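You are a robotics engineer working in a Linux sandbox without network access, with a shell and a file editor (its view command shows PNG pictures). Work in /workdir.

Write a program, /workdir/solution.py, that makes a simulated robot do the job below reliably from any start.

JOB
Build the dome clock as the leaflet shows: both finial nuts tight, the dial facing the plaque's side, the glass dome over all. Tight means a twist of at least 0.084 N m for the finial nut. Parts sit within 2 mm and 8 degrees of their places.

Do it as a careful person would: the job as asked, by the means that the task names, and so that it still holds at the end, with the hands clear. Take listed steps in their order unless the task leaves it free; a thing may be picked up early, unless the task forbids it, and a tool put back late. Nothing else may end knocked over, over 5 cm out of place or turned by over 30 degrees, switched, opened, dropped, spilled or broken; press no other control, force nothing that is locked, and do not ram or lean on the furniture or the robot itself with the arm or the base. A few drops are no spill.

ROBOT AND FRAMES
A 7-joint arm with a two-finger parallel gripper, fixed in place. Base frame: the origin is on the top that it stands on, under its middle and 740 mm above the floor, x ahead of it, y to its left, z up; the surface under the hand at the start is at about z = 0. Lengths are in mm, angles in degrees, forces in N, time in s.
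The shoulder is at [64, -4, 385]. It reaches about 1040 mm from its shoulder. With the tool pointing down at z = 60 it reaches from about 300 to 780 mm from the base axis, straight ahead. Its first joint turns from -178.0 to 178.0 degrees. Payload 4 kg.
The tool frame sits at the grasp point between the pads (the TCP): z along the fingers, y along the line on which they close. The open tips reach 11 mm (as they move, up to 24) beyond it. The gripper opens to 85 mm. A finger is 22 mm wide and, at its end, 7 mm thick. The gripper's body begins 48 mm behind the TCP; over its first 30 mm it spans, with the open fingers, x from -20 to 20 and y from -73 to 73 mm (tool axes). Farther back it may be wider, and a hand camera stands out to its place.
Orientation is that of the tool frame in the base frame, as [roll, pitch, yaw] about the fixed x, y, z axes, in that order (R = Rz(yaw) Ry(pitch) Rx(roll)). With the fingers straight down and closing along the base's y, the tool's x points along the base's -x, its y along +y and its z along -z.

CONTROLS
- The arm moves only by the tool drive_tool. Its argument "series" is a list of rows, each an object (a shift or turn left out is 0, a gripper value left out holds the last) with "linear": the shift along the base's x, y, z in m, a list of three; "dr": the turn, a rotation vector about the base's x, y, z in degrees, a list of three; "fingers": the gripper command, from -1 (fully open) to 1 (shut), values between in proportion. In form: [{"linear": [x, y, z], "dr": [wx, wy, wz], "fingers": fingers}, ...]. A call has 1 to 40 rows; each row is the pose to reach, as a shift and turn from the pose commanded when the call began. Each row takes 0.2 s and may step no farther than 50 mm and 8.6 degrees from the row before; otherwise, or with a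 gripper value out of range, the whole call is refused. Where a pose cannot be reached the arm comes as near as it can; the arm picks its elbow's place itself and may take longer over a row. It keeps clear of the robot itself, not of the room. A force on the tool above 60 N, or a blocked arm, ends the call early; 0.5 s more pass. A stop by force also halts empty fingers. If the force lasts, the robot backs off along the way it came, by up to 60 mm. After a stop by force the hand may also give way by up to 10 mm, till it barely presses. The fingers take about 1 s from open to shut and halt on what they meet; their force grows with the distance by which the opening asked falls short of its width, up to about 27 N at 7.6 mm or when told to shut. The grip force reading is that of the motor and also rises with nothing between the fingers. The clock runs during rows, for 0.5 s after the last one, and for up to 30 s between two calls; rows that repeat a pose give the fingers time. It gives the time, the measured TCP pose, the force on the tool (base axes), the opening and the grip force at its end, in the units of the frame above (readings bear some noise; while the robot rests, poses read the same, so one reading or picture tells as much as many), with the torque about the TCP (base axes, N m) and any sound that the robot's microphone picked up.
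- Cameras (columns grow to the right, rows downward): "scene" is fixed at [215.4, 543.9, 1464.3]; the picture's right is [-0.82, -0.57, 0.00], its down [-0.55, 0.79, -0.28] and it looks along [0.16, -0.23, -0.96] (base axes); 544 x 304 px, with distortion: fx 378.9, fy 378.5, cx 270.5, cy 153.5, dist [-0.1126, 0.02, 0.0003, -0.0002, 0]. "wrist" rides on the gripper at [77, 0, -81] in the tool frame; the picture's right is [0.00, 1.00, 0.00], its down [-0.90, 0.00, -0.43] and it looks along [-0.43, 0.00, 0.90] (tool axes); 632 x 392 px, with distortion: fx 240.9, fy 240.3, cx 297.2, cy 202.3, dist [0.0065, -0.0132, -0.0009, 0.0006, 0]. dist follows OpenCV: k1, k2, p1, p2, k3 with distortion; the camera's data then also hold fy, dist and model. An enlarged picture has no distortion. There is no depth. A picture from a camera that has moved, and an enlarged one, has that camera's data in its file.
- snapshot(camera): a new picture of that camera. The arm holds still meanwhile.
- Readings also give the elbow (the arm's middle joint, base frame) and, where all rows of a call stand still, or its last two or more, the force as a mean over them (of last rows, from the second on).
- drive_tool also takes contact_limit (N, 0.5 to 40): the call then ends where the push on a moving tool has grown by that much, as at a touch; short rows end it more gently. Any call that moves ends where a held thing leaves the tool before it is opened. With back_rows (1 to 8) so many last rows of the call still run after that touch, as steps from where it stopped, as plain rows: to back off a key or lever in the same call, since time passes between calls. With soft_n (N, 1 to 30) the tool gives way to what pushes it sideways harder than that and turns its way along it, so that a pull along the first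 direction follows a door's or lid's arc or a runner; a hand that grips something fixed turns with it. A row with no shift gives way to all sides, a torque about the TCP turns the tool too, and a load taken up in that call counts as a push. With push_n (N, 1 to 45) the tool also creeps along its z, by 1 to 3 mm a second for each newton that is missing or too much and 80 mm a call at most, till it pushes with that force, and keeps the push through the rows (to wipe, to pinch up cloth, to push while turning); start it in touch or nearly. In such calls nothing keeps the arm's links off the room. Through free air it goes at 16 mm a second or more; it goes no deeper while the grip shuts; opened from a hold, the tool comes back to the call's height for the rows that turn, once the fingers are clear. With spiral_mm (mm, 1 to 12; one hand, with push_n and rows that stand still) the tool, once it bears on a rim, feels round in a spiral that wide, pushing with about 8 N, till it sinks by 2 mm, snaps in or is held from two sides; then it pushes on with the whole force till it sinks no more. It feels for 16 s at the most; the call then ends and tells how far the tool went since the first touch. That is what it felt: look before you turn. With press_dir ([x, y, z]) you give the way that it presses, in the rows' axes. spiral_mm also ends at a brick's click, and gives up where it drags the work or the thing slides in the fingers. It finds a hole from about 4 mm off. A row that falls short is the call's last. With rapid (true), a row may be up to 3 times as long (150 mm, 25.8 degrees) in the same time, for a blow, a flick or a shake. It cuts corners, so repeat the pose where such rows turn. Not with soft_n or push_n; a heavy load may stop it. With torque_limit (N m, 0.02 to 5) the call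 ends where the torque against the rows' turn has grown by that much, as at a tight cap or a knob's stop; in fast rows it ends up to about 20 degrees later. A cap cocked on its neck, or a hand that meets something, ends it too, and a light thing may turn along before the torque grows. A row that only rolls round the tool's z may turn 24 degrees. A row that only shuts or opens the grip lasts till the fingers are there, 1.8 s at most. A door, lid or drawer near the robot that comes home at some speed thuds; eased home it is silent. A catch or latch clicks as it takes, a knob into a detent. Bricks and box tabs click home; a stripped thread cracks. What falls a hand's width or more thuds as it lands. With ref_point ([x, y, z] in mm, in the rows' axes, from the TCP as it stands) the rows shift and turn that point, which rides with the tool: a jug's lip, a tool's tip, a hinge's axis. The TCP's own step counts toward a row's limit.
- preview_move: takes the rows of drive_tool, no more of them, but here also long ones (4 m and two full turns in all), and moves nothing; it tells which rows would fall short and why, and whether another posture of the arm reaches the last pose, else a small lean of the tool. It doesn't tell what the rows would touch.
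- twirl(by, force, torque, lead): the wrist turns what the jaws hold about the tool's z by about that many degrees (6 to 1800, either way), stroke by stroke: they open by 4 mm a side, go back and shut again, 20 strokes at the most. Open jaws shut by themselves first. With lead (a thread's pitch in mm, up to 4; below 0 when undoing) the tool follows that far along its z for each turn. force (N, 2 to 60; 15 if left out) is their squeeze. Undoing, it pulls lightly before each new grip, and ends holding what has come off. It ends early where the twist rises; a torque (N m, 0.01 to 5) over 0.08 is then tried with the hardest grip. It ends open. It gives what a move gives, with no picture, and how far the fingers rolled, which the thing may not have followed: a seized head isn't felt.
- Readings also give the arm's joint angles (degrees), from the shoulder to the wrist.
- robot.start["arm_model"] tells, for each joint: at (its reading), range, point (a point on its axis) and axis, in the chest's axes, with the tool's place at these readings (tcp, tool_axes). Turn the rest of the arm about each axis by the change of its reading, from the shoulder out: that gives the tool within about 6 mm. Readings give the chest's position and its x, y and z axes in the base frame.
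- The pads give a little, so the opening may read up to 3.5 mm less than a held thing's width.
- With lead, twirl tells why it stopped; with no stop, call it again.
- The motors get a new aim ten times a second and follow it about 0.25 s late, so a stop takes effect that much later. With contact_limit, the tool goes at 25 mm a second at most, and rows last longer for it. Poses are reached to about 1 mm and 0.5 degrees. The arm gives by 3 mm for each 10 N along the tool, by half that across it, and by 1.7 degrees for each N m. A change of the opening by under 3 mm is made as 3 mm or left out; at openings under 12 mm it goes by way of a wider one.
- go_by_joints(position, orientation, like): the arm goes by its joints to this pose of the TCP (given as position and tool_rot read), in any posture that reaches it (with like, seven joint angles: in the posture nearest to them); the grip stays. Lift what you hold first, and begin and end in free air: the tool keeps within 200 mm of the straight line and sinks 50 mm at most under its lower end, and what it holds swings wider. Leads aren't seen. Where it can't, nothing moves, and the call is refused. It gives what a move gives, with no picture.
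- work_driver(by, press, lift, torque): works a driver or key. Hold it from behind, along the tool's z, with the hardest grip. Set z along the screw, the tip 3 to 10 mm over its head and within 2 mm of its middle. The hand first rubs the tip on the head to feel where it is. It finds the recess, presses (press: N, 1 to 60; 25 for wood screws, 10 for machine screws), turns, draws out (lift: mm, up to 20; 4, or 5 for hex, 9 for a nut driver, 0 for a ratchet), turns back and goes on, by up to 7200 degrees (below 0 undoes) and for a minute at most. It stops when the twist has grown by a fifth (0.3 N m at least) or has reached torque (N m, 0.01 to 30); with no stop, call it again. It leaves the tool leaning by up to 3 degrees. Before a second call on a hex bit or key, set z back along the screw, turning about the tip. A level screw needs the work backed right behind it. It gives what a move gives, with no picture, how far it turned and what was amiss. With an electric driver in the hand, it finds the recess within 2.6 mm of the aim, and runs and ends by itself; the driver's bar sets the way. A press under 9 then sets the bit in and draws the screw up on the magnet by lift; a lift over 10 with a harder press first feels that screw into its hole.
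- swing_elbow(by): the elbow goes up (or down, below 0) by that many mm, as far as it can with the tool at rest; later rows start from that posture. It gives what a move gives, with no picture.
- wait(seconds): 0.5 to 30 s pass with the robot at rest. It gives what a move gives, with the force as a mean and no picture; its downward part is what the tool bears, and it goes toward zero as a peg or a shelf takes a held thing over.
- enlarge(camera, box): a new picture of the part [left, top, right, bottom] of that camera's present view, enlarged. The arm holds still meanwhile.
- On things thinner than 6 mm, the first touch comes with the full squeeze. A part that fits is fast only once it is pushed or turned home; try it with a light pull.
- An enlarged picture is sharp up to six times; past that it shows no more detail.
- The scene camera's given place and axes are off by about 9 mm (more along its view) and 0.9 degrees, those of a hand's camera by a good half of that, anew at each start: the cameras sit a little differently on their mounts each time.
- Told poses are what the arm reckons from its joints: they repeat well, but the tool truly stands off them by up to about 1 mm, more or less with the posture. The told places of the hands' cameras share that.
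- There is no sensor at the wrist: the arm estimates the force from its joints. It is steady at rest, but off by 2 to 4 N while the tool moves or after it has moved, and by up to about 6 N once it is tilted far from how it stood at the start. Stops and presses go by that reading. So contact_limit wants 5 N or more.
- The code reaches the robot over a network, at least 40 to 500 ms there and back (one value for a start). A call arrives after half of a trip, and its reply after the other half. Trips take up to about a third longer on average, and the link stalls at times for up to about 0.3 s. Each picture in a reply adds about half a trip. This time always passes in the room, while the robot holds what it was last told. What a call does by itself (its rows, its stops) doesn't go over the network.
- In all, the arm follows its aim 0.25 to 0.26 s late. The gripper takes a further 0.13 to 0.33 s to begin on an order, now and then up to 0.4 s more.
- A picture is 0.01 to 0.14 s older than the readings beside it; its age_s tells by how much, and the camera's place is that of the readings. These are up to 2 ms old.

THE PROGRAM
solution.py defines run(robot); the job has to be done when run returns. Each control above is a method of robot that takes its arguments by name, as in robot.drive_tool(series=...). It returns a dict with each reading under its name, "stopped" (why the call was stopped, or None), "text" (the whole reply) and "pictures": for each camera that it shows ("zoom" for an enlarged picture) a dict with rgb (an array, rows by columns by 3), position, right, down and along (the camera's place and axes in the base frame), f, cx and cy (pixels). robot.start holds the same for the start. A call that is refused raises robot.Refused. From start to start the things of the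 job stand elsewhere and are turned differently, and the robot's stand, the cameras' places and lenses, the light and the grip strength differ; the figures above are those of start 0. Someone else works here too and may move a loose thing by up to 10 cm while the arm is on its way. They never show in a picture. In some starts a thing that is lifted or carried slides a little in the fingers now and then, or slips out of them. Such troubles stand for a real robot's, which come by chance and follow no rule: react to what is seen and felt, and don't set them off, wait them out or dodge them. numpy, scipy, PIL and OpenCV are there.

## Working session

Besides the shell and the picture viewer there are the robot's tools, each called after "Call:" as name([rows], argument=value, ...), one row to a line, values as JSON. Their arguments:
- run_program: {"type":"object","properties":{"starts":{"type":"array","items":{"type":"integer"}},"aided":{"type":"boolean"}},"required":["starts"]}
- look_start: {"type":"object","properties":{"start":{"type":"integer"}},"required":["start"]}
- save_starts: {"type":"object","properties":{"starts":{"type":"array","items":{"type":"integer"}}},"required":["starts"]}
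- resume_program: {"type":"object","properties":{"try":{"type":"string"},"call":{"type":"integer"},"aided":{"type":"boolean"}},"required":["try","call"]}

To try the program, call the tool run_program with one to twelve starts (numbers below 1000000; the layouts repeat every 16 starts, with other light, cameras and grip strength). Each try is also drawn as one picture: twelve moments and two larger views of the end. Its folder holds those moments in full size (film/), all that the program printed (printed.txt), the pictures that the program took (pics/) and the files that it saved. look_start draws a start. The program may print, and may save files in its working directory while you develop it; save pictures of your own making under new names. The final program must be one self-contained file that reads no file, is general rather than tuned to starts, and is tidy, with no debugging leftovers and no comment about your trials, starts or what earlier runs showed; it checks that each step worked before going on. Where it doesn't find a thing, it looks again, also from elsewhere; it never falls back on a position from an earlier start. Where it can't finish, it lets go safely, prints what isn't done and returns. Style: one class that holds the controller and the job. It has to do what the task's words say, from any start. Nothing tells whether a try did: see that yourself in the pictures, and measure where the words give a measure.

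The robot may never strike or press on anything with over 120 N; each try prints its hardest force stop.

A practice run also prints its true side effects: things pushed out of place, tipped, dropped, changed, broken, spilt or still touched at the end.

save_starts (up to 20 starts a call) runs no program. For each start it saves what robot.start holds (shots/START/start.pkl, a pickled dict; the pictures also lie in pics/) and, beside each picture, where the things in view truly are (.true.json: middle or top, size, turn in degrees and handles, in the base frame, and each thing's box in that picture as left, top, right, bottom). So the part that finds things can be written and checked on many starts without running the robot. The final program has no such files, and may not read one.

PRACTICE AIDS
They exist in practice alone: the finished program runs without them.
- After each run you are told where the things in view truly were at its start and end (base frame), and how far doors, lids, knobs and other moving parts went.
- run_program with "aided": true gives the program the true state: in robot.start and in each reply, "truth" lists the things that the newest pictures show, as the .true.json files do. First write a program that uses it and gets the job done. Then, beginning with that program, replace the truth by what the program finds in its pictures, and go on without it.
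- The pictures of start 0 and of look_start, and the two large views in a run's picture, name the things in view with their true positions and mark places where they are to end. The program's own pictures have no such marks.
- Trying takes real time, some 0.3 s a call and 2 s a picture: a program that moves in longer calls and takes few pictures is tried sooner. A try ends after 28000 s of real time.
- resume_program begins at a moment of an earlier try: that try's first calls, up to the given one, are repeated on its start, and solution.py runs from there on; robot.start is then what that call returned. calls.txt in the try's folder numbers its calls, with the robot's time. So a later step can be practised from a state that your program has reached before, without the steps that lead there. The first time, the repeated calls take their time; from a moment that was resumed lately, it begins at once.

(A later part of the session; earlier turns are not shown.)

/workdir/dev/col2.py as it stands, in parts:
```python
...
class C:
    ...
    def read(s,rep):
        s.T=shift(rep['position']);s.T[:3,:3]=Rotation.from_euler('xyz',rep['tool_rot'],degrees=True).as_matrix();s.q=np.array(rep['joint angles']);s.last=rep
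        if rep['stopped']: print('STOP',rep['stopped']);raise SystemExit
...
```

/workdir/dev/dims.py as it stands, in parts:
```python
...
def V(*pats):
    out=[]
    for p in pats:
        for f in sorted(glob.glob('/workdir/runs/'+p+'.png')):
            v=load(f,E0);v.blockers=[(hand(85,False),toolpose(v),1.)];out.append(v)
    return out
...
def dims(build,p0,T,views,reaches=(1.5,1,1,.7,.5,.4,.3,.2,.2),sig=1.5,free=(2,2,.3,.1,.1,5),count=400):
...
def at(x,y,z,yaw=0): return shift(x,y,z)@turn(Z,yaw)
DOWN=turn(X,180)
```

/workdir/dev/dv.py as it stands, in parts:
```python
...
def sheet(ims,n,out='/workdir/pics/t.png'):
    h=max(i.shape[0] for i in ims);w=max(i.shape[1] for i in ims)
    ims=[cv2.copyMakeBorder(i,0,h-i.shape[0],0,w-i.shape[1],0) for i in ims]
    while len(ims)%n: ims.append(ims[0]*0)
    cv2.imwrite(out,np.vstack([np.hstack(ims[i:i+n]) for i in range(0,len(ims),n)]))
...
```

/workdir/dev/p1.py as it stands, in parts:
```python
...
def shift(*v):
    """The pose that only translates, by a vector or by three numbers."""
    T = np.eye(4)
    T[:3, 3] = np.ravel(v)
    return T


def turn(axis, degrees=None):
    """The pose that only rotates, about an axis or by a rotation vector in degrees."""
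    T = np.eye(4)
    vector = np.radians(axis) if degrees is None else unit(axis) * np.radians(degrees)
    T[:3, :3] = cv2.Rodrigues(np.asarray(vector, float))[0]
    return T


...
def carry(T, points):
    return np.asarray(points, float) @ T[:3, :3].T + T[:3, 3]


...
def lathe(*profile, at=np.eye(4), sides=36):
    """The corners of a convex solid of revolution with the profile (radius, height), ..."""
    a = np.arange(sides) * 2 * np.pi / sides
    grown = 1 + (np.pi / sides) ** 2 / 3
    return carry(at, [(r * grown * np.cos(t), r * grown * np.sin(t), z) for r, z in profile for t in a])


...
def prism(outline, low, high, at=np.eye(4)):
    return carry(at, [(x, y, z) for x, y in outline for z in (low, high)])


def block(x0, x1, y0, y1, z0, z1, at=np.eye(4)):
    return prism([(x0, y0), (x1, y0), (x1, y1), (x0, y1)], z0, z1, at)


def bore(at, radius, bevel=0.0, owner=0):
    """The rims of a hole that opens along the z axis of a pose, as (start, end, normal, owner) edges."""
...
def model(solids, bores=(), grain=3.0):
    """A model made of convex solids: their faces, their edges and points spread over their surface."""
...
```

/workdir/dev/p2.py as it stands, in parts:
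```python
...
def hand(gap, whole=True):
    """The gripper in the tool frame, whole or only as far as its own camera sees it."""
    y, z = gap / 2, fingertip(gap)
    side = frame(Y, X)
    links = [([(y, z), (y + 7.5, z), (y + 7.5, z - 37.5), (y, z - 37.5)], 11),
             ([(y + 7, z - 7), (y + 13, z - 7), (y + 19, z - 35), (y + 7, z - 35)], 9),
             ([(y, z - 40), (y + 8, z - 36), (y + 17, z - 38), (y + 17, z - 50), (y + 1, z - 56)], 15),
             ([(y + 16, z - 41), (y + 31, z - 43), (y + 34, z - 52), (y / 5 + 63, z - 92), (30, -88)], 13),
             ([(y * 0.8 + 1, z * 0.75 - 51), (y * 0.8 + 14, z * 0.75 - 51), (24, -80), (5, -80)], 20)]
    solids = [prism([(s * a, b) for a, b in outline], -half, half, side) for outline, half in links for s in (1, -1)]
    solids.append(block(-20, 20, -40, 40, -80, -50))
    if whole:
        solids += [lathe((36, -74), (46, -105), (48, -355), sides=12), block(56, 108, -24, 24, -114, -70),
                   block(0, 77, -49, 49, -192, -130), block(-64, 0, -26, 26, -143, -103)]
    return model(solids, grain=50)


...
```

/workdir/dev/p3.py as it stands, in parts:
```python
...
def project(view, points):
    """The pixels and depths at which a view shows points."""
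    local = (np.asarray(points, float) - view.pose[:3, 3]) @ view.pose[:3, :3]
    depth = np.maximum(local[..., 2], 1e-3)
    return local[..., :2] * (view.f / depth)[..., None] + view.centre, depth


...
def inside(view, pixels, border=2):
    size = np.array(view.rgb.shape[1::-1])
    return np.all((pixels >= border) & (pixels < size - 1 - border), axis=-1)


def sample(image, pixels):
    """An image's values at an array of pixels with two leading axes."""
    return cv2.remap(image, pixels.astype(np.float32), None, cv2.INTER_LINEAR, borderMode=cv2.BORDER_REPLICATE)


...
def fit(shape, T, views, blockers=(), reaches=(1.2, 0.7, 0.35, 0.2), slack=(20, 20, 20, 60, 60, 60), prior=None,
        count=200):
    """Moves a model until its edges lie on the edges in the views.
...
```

View /workdir/pics/t.png

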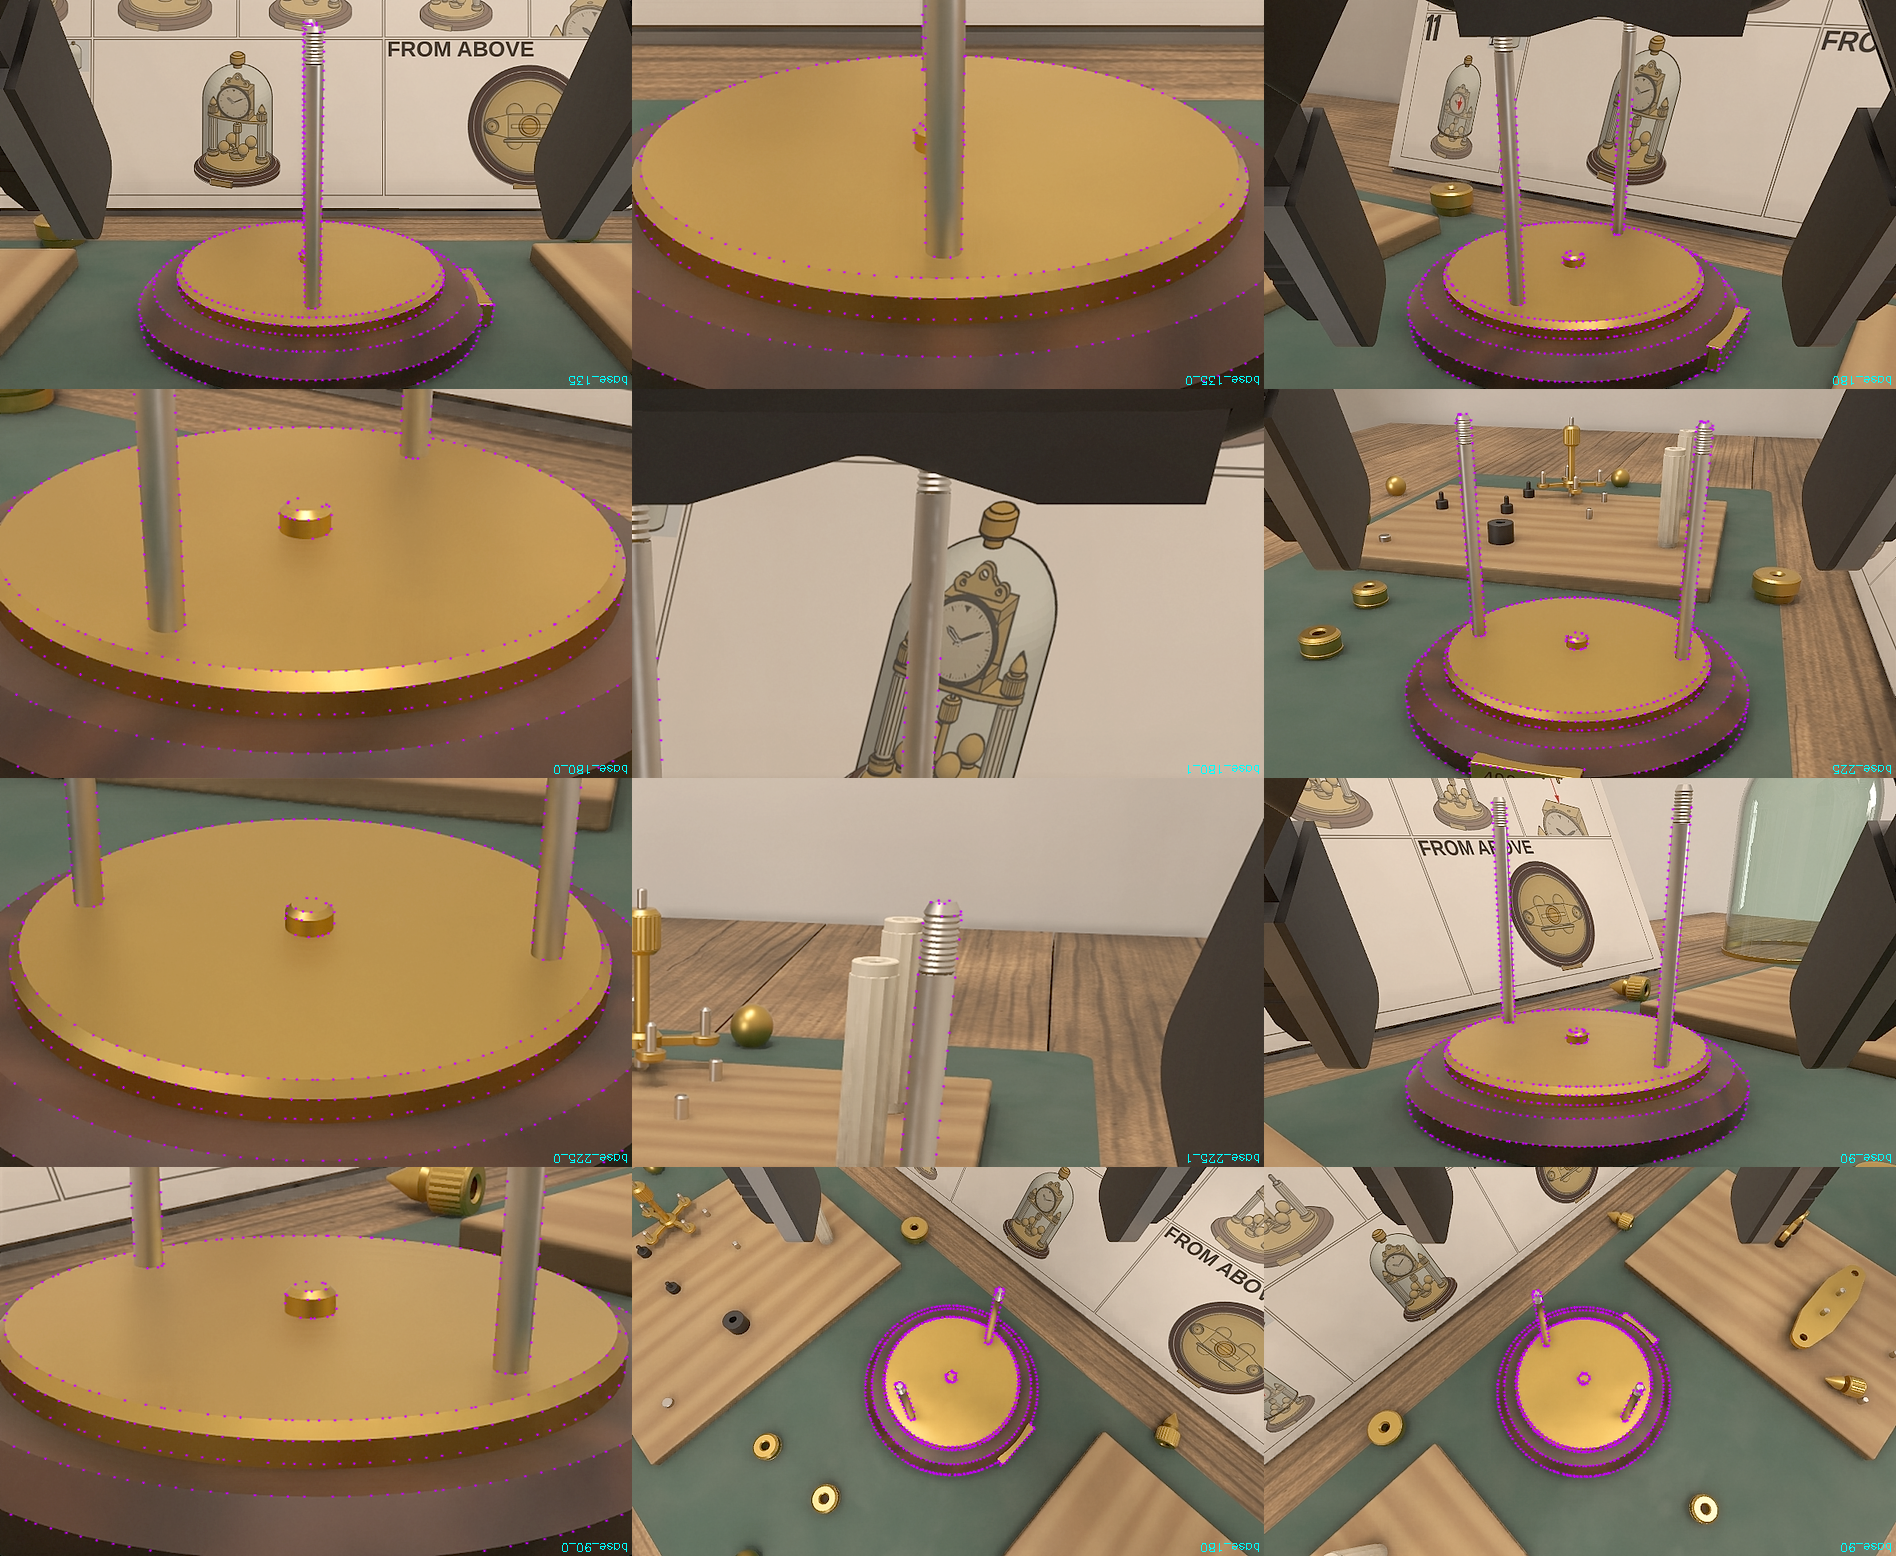

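```bash
cd /workdir && sed -i 's/block(-20, 20, -40, 40, -80, -50)/block(-20, 20, -40, 40, -80, -50)/' dev/p2.py && cat > dev/t4.py <<'E'
exec(open('/workdir/dev/dims.py').read())
def base(p):
    return [lathe((p.r0,0),(p.r0,p.z0),(p.r1,p.z2),sides=72),lathe((p.rp,p.z2),(p.rp,p.zb),(p.rb,p.zp),sides=72),lathe((p.rc,p.zp),(p.rc,p.zc1),(p.rc2,p.zc))]+[lathe((p.rr,p.zp),(p.rr,p.zr1),(p.rr2,p.zr),at=shift(s*p.d,0,0)) for s in (1,-1)]+[block(-p.px,p.px,-p.py,-p.pb,p.pz0,p.pz1)],[]
O=[]
ims=dims(base,dict(r0=64,z0=7,r1=58,z2=13.8,rp=49.2,zb=18,rb=47.7,zp=19.5,rc=4,zc1=22.3,rc2=2.8,zc=23.5,rr=2.5,zr1=97.2,rr2=1.6,zr=98.7,d=39,px=17,py=65.7,pb=61,pz0=1,pz1=9),at(486.4,109.7,0,-44.65),V('010_start0/base_*','006_start0/base_*'),reaches=(.7,.5,.4,.3,.2,.2),count=700)
O+=[ims[6]]
def cup(p): return [lathe((p.r0,0),(p.r0,p.z0)),lathe((p.r1-.5,p.z0),(p.r1,p.z0+.5),(p.r1,p.z1),(p.r2,p.z2))],[bore(shift(0,0,p.z2),p.rh,p.b,1)]
ims=dims(cup,dict(r0=9.5,z0=5,r1=11.5,z1=12,r2=10.5,z2=13,rh=2.6,b=1.2),at(626,142,0),V('010_start0/cup_*','006_start0/cup_*'),reaches=(1.5,1,.7,.5,.4,.3,.2,.2))
O+=ims[:3]
def pl(p): return [lathe((p.r0,0),(p.r1,p.z0),(p.r1,p.z1),(p.r2,p.z2))],[bore(shift(0,0,p.z2),p.rh,p.b,0)]
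ims=dims(pl,dict(r0=6.8,z0=1.5,r1=8,z1=8.5,r2=6.8,z2=10,rh=2.7,b=1),at(440,239,0),V('010_start0/pl_*','006_start0/pl_*'),reaches=(1.5,1,.7,.5,.4,.3,.2,.2))
O+=ims[1:3]
def col(p): return [lathe((p.r0,0),(p.r0,p.z2)),lathe((p.r1,p.z0),(p.r1,p.z1))],[bore(shift(0,0,p.z2),p.rh,p.b,0)]
ims=dims(col,dict(r0=5.5,z0=2.5,r1=5.8,z1=53.5,z2=56,rh=2.7,b=.6),at(668,272,9),V('010_start0/col_*','006_start0/col_*'),reaches=(1.5,1,.7,.5,.4,.3,.2,.2))
O+=ims[:2]
def car(p):
    s=[lathe((p.rs0,0),(p.rs,p.zs0),(p.rs,p.za)),lathe((p.rh,p.za),(p.rh,p.zh1),(p.rh2,p.zh)),lathe((p.rt,p.zh),(p.rt,p.zk0)),lathe((p.rk0,p.zk0),(p.rk,p.zk1),(p.rk,p.zk2),(p.rk0,p.zk3)),lathe((p.rp,p.zk3),(p.rp,p.zt-.4),(p.rp-.4,p.zt))]
    for a in (45,135,225,315):
        T=turn(Z,a);U=T@shift(p.R,0,0)
        s+=[block(0,p.R,-p.w,p.w,p.za,p.za1,T),lathe((p.rb,p.za),(p.rb,p.zb),at=U),lathe((p.ri,p.zb),(p.ri,p.zi1),(p.ri2,p.zi),at=U)]
    return s,[]
ims=dims(car,dict(rs0=1.4,rs=2.3,zs0=1,za=7,rh=6,zh1=11,rh2=5,zh=12,rt=2.3,zk0=37,rk0=4.5,rk=6,zk1=38.5,zk2=49.5,zk3=51,rp=1.5,zt=58,R=22.3,w=2,za1=9.5,rb=4.5,zb=9.5,ri=1.6,zi1=17.5,ri2=.8,zi=18.3),at(629,357,9,113),V('010_start0/car_*','006_start0/car_*'),reaches=(2,1.5,1.5,1,1,.7,.5,.4,.3,.2,.2),count=600)
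O+=ims[:4]
sheet(O,3)
E
time python3 dev/t4.py
```

```text
{'r0': 64.04, 'z0': 7.07, 'r1': 58.15, 'z2': 13.33, 'rp': 49.34, 'zb': 17.21, 'rb': 47.76, 'zp': 19.45, 'rc': 4.04, 'zc1': 22.37, 'rc2': 2.86, 'zc': 23.38, 'rr': 2.49, 'zr1': 96.92, 'rr2': 1.77, 'zr': 98.63, 'd': 39.12, 'px': 17.16, 'py': 65.71, 'pb': 60.1, 'pz0': 0.56, 'pz1': 8.98} 
 pose [486.43 109.68   0.22] [-0.01  0.01 -0.  ] off [0.35 0.29 0.59 0.03 0.05 0.03]
{'r0': 9.83, 'z0': 3.79, 'r1': 11.23, 'z1': 15.06, 'r2': 11.98, 'z2': 12.53, 'rh': 2.72, 'b': -0.01} 
 pose [626.04 142.04   0.11] [ 0.    0.   -0.37] off [0.49 0.14 0.89 0.01 0.01 0.  ]
{'r0': 7.55, 'z0': 2.04, 'r1': 8.73, 'z1': 8.5, 'r2': 8.82, 'z2': 8.85, 'rh': 2.86, 'b': -0.08} 
 pose [440.59 239.17   0.03] [-0.01 -0.02  0.4 ] off [0.44 0.15 0.41 0.03 0.02 0.  ]
{'r0': 5.87, 'z0': 0.6, 'r1': 6.27, 'z1': 52.88, 'z2': 55.55, 'rh': 2.78, 'b': 0.06} 
 pose [668.26 272.06   9.02] [-0.01 -0.   -0.6 ] off [0.17 0.27 0.49 0.03 0.06 0.  ]
{'rs0': 1.73, 'rs': 2.54, 'zs0': 0.87, 'za': 8.06, 'rh': 7.05, 'zh1': 11.28, 'rh2': 5.53, 'zh': 12.89, 'rt': 2.58, 'zk0': 37.86, 'rk0': 4.52, 'rk': 6.25, 'zk1': 39.3, 'zk2': 49.95, 'zk3': 51.8, 'rp': 1.64, 'zt': 57.93, 'R': 22.04, 'w': 2.07, 'za1': 10.43, 'rb': 4.94, 'zb': 10.61, 'ri': 1.8, 'zi1': 18.9, 'ri2': 0.8, 'zi': 18.3} 
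 pose [628.68 357.04   9.01] [-0.02 -0.02 -0.57] off [0.25 0.27 0.2  0.04 0.04 0.01]
real	0m19.516s
user	0m28.007s
sys	0m0.417s
```

View /workdir/pics/t.png

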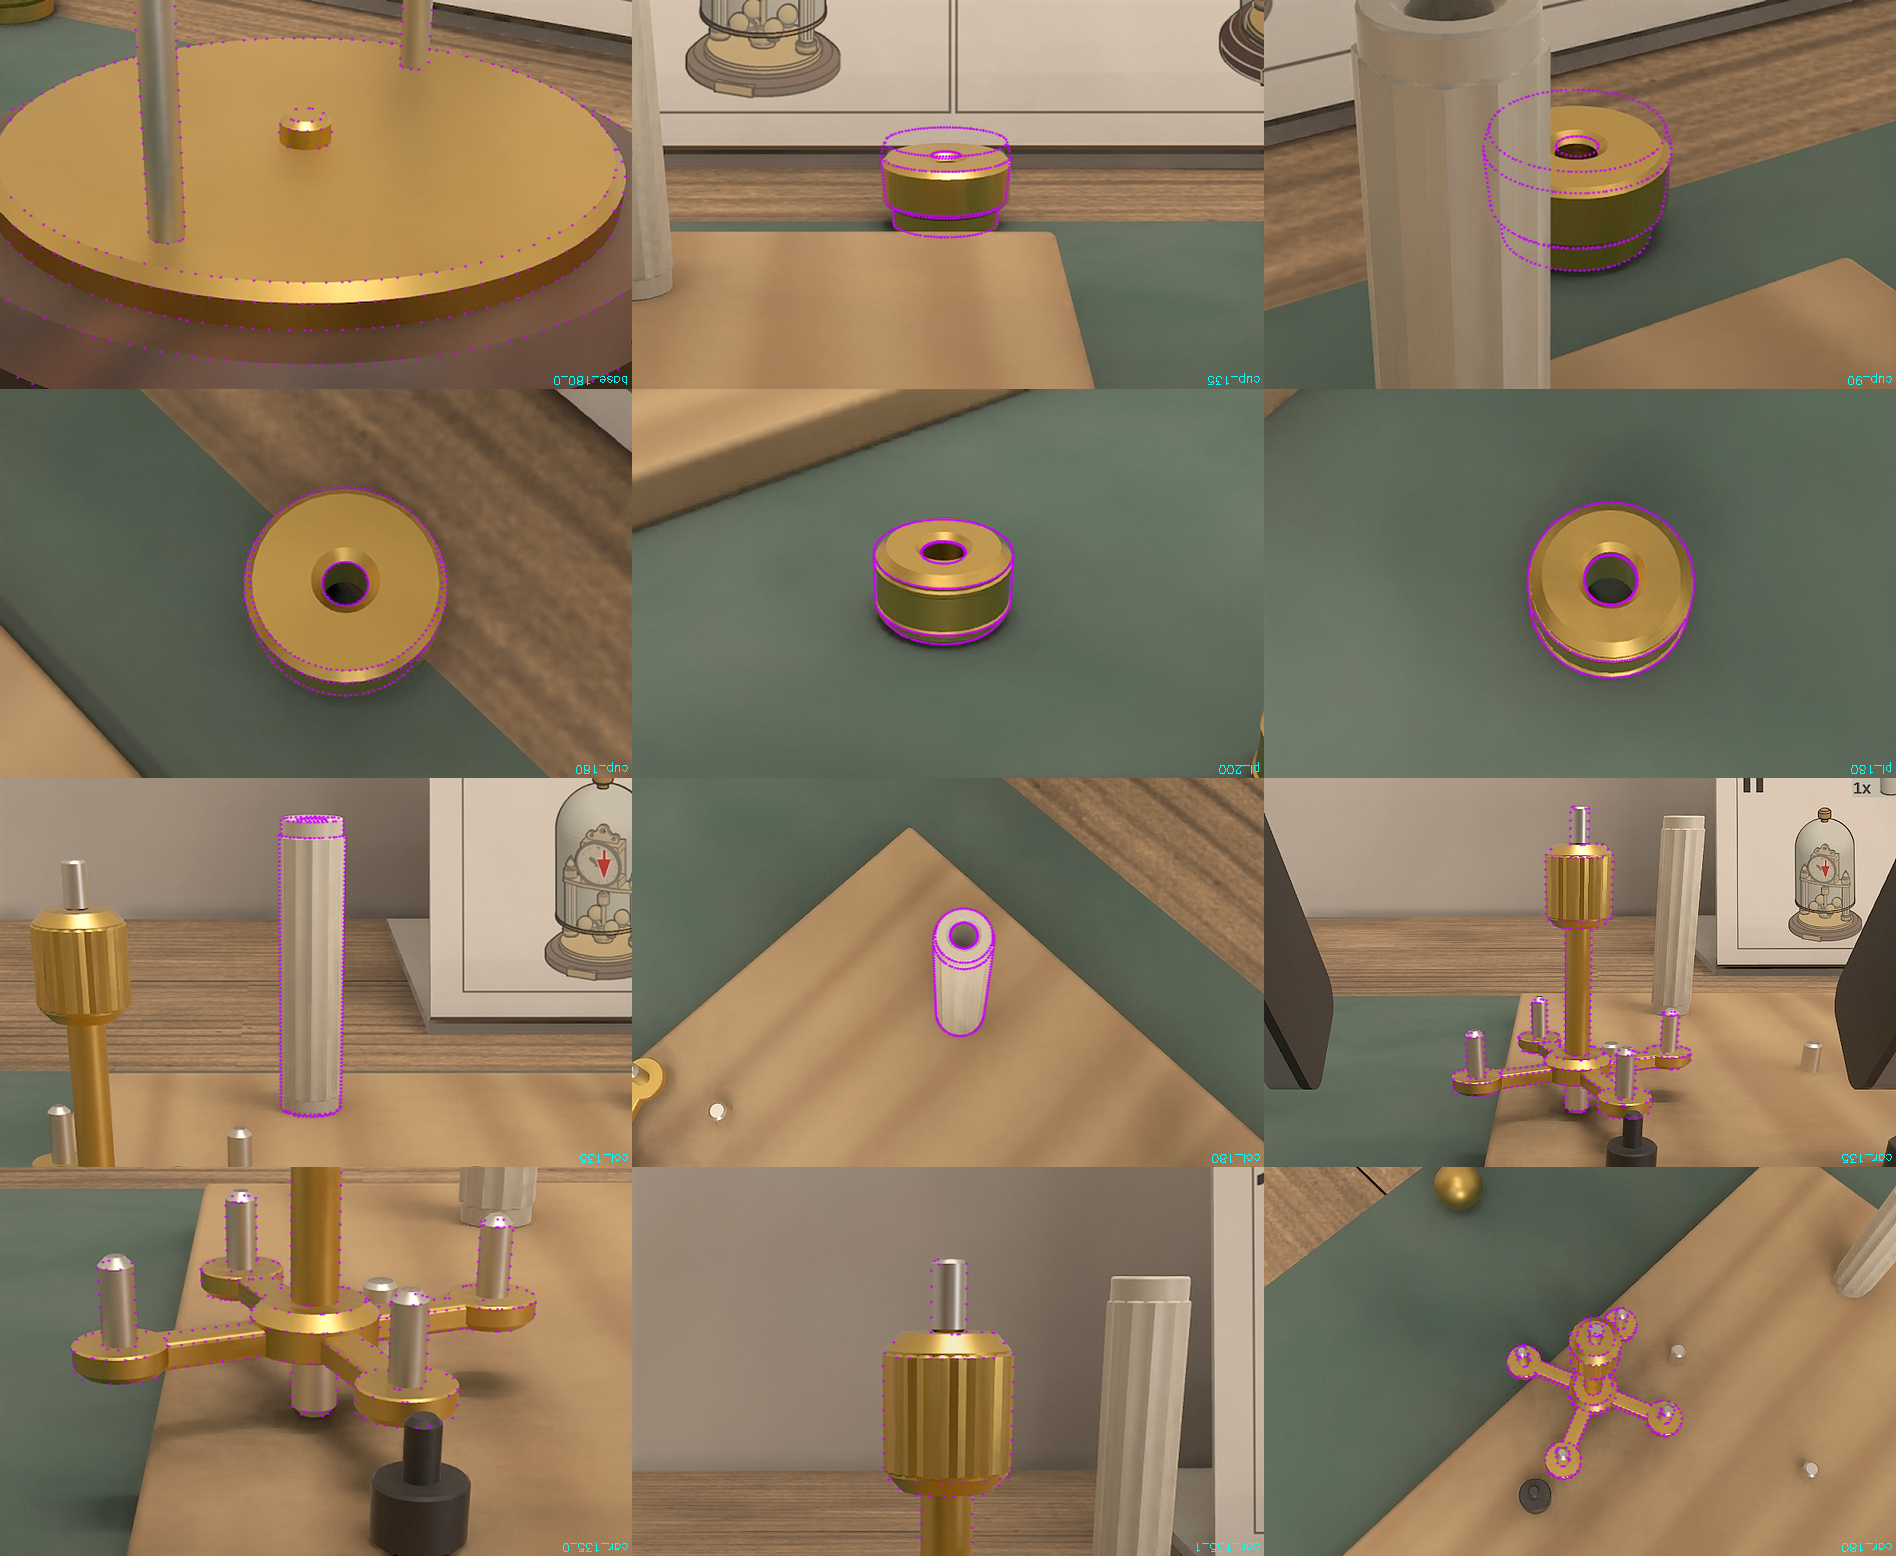

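```bash
cd /workdir && cat > dev/t4.py <<'E'
exec(open('/workdir/dev/dims.py').read())
O=[];RR=(.4,.3,.25,.2,.15,.15)
def cup(p): return [lathe((p.r0,0),(p.r0,p.z0)),lathe((p.r1,p.z0),(p.r1,p.z1),(p.r2,p.z2))],[bore(shift(0,0,p.z2),p.rh,p.b,1)]
ims=dims(cup,dict(r0=9.9,z0=3.9,r1=12,z1=11.6,r2=10.8,z2=13,rh=2.75,b=1.3),at(626,142,0),V('010_start0/cup_*','006_start0/cup_*'),reaches=RR,sig=.4)
O+=[ims[0],ims[2]]
def pl(p): return [lathe((p.r0,0),(p.r1,p.z0),(p.r1,p.z1),(p.r2,p.z2))],[bore(shift(0,0,p.z2),p.rh,p.b,0)]
ims=dims(pl,dict(r0=7.4,z0=1.5,r1=8.75,z1=8.5,r2=7.3,z2=10,rh=2.8,b=1.2),at(440.6,239.2,0),V('010_start0/pl_*','006_start0/pl_*'),reaches=RR,sig=.4)
O+=ims[1:3]
def plat(p): 
    a=np.radians(np.linspace(-75,75,11));o=[(s*(p.d+p.r*np.cos(t)),p.r*np.sin(t)) for s in (1,-1) for t in a]+[(s*p.x1,k*p.w) for s in (1,-1) for k in (1,-1)]
    return [prism(o,0,p.t)]+[lathe((p.rp,p.t),(p.rp,p.zp-1),(p.rp-.9,p.zp),at=shift(s*p.dp,0,0)) for s in (1,-1)],[bore(shift(s*p.d,0,p.t),p.rh) for s in (1,-1)]
ims=dims(plat,dict(d=39.1,r=8,x1=15,w=13,t=4,rp=2,zp=12,dp=12,rh=2.8),at(295,51,19,-135),V('010_start0/plat_*','006_start0/plat_*'),reaches=(1.5,1,1,.7,.5,.4,.3,.2,.2))
O+=ims[1:3]
def mov(p):
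    D=shift(0,0,p.zd)@turn(X,90)
    return [block(-p.w,p.w,-p.d,p.d,0,p.h),lathe((p.rd,p.y0),(p.rd,p.y1),at=D,sides=48)],[bore(shift(s*p.dh,0,p.h),p.rh) for s in (1,-1)]+[bore(D@shift(0,0,p.y1),p.ri,0,1)]
ims=dims(mov,dict(w=21,d=11.5,h=49,zd=28,rd=26,y0=12.5,y1=15.5,dh=10,rh=2,ri=23.5),at(300,298,0,-152)@shift(0,3,0),V('010_start0/mov_*','006_start0/mov_90'),reaches=(2,2,1.5,1,1,.7,.5,.4,.3,.2,.2))
O+=ims[:3]
def crest(p):
    F=turn(X,90)
    return [prism([(-p.x0,0),(p.x0,0),(p.x0,p.z0),(p.x1,p.z1),(-p.x1,p.z1),(-p.x0,p.z0)],-p.t,p.t,F),lathe((p.r,-p.t),(p.r,p.t),at=shift(0,0,p.zc)@F)]+[lathe((p.r2,-p.t),(p.r2,p.t),at=shift(s*p.x2,0,p.z2)@F) for s in (1,-1)],[bore(shift(x,0,z)@turn(X,a)@shift(0,0,p.t),r,0,o) for a in (90,-90) for x,z,r,o in ((0,p.zc,p.h,1),(p.x2,p.z2,p.h2,2),(-p.x2,p.z2,p.h2,3))]
ims=dims(crest,dict(x0=17,z0=7,x1=4,z1=14.5,t=2,r=6.5,zc=13.5,r2=5.3,x2=13.7,z2=5,h=3,h2=2.1),at(307,-22,20,-135),V('011_start0/crest_*','006_start0/crest_*'),reaches=(1.5,1,1,.7,.5,.4,.3,.2,.2))
O+=ims[:1]
def nut(p): return [lathe((p.r-.8,0),(p.r,.8),(p.r,p.z1-.8),(p.r-.8,p.z1)),lathe((p.rn,p.z1),(p.rn,p.z2)),lathe((p.rn,p.z2),(p.rc,p.z3),(p.rc2,p.z4),(.3,p.zt))],[bore(DOWN,p.rh,p.b)]
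ims=dims(nut,dict(r=7,z1=11,rn=3,z2=12.5,rc=4.7,z3=14.5,rc2=4.2,z4=17.5,zt=25,rh=2.7,b=1),at(298,112,15.7,-17)@turn(Y,90)@shift(0,0,-12.5),V('011_start0/nut2_*'),reaches=(1.5,1,1,.7,.5,.4,.3,.2,.2),free=(2,2,1,2,2,10))
O+=ims[:1]
def ball(p): 
    a0=np.arcsin((p.rh+p.b)/p.r);return [lathe(*[(p.r*np.sin(t),-p.r*np.cos(t)) for t in np.linspace(a0,np.pi-.05,18)])],[bore(DOWN@shift(0,0,p.r*np.cos(a0)),p.rh,p.b)]
vs=V('011_start0/ball_*','006_start0/ball_*');best=None
for yaw in range(0,360,10):
    m=model(*ball(Record(r=8,rh=2.1,b=1.2)),grain=50);T,s,l=fit(m,at(523,470,8,yaw)@turn(Y,116),vs,slack=(2,2,2,10,10,10))
    if best is None or l>best[0]: best=(l,T,yaw)
print(best[2],best[1][:3,2])
ims=dims(ball,dict(r=8,rh=2.1,b=1.2),best[1],vs,reaches=RR,free=(1,1,1,5,5,5))
O+=ims[:1]
sheet(O,3)
E
time python3 dev/t4.py
```

```text
{'r0': 9.98, 'z0': 5.01, 'r1': 12.05, 'z1': 11.61, 'r2': 11.03, 'z2': 12.72, 'rh': 2.72, 'b': 1.36} 
 pose [626.2  141.87   0.08] [ 0.   -0.    0.38] off [0.29 0.26 0.35 0.01 0.01 0.  ]
{'r0': 7.13, 'z0': 1.4, 'r1': 8.82, 'z1': 8.16, 'r2': 7.31, 'z2': 10.11, 'rh': 2.81, 'b': 0.87} 
 pose [440.66 239.14  -0.  ] [-0.   -0.01  0.2 ] off [0.42 0.22 0.13 0.01 0.02 0.  ]
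{'d': 39.05, 'r': 8.07, 'x1': 19.23, 'w': 13.11, 't': 4.07, 'rp': 1.99, 'zp': 11.54, 'dp': 12.01, 'rh': 2.76} 
 pose [295.26  50.96  18.99] [-0.02 -0.02  0.27] off [0.48 0.07 0.14 0.04 0.03 0.02]
{'w': 22.05, 'd': 12.03, 'h': 50.07, 'zd': 28.3, 'rd': 25.94, 'y0': 13.49, 'y1': 16.34, 'dh': 10.02, 'rh': 1.91, 'ri': 24.68} 
 pose [301.8  295.74   0.04] [-0.04  0.01  0.14] off [0.55 0.43 0.35 0.11 0.05 0.01]
{'x0': 17.1, 'z0': 4.79, 'x1': 6.29, 'z1': 12.53, 't': 2.07, 'r': 6.52, 'zc': 13.06, 'r2': 5.08, 'x2': 13.98, 'z2': 5.0, 'h': 3.01, 'h2': 1.28} 
 pose [307.22 -22.98  20.17] [ 0.   -0.01  0.24] off [0.22 0.57 0.67 0.01 0.01 0.01]
{'r': 7.2, 'z1': 11.08, 'rn': 3.07, 'z2': 13.48, 'rc': 5.05, 'z3': 14.04, 'rc2': 4.51, 'z4': 17.25, 'zt': 25.54, 'rh': 2.81, 'b': 0.86} 
 pose [286.72 115.61  15.64] [-0.05 -0.29 -0.41] off [0.16 0.25 0.13 0.   0.01 0.01]
310 [ 0.64 -0.63 -0.44]
{'r': 8.53, 'rh': 2.21, 'b': 1.4} 
 pose [523.03 470.51   7.62] [-2.2  -2.95  0.51] off [0.4  0.3  0.12 0.01 0.01 0.  ]
real	0m12.124s
user	0m20.769s
sys	0m0.414s
```

View /workdir/pics/t.png

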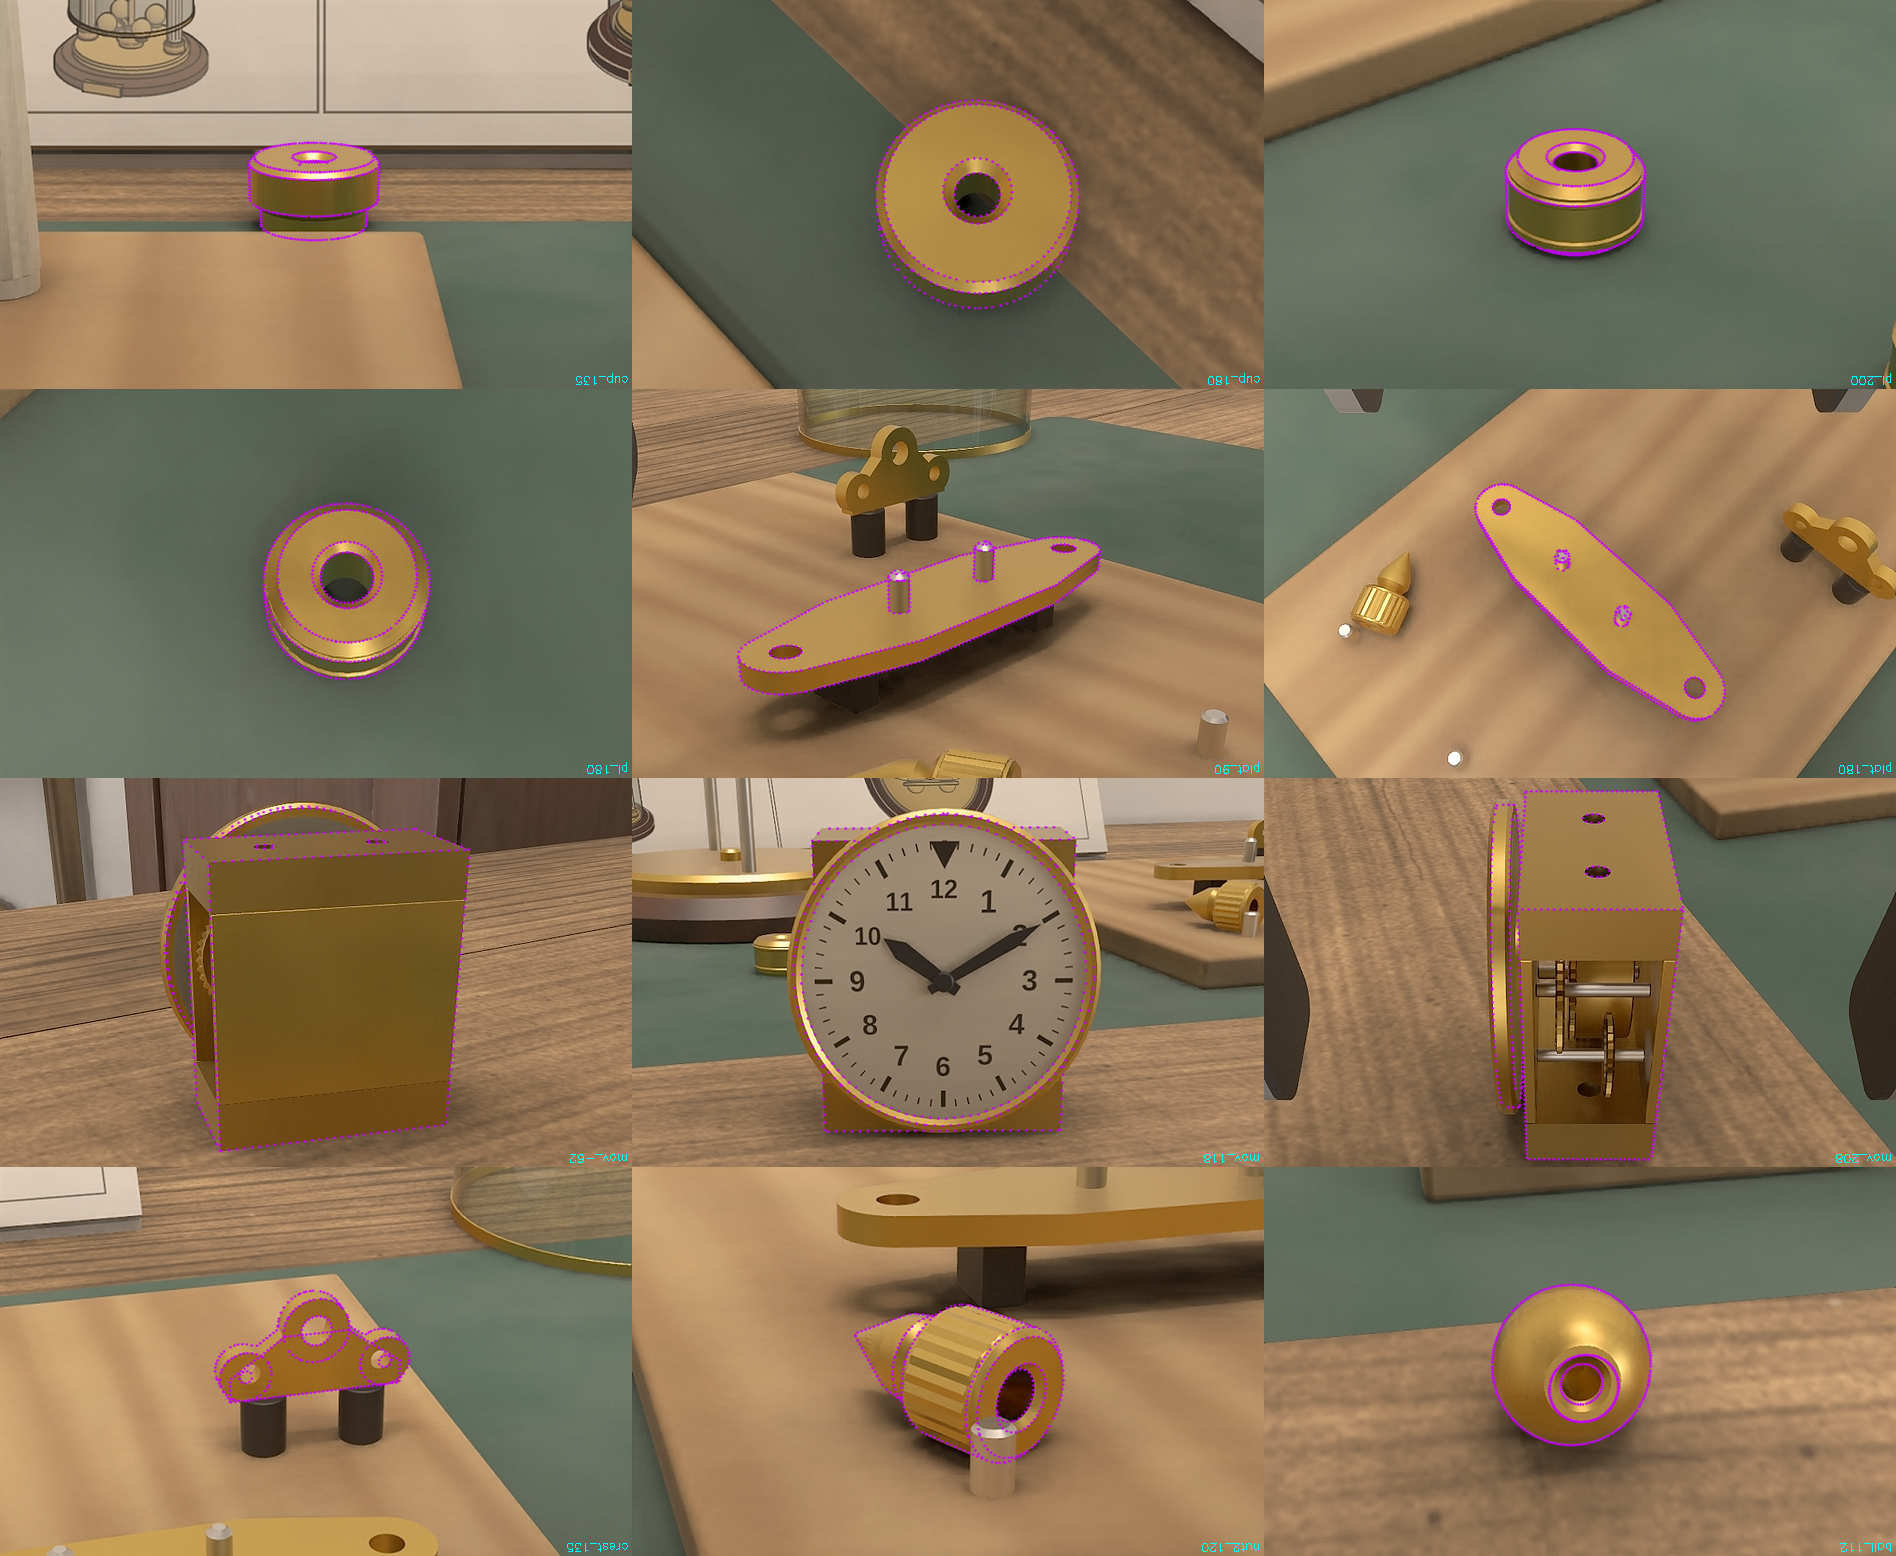

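```bash
cd /workdir
cat > dev/t5.py <<'E'
exec(open('/workdir/dev/dims.py').read())
def ortho(v,T,x0,x1,y0,y1,s):
    gx,gy=np.meshgrid(np.arange(x0,x1,s),np.arange(y1,y0,-s));P=carry(T,np.stack([gx,gy,0*gx],-1));u,d=project(v,P)
    im=sample(v.rgb,u)[:,:,::-1].copy();im[~inside(v,u)]=0;im=(255*(im/255)**.75).astype('u1')
    for x in range(int(np.ceil(x0/20))*20,x1,20):
        for y in range(int(np.ceil(y0/20))*20,y1,20): cv2.circle(im,(round((x-x0)/s),round((y1-y)/s)),1 if (x%100 or y%100) else 3,(0,0,255) if x or y else (255,0,0),-1)
    return im
a=ortho(V('006_start0/b1_90')[0],at(641.7,245.6,9,-135),-130,130,-40,250,.4)
b=ortho(V('006_start0/b2_90')[0],at(295.26,50.96,9,-134.73),-110,110,-140,120,.4)
v=V('011_start0/ball_112')[0];c=cv2.resize(v.rgb[90:300,220:430,::-1][::-1,::-1],None,fx=3,fy=3,interpolation=cv2.INTER_CUBIC)
sheet([a,b,c],3)
def base(p):
    return [lathe((p.r0,0),(p.r0,p.z0),(p.r1,p.z2),sides=72),lathe((p.rp,p.z2),(p.rp,p.zb),(p.rb,p.zp),sides=72)],[]
m=model(*base(Record(r0=64,z0=7,r1=58,z2=13.3,rp=49.3,zb=17.2,rb=47.7,zp=19.5)))
print(np.unique(np.c_[m.a[:,2],m.b[:,2],m.sharp].round(2),axis=0,return_counts=True))
E
python3 dev/t5.py
```

```text
(array([[ 0. ,  0. ,  1. ],
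       [ 0. ,  7. ,  0. ],
       [ 7. ,  0. ,  0. ],
       [ 7. ,  7. ,  1. ],
       [ 7. , 13.3,  0. ],
       [13.3,  7. ,  0. ],
       [13.3, 13.3,  1. ],
       [13.3, 17.2,  0. ],
       [17.2, 13.3,  0. ],
       [17.2, 17.2,  1. ],
       [17.2, 19.5,  0. ],
       [19.5, 17.2,  0. ],
       [19.5, 19.5,  1. ]]), array([ 72,  40,  32,  72,  38,  34, 144,  40,  32,  72,  32,  40,  72]))
```

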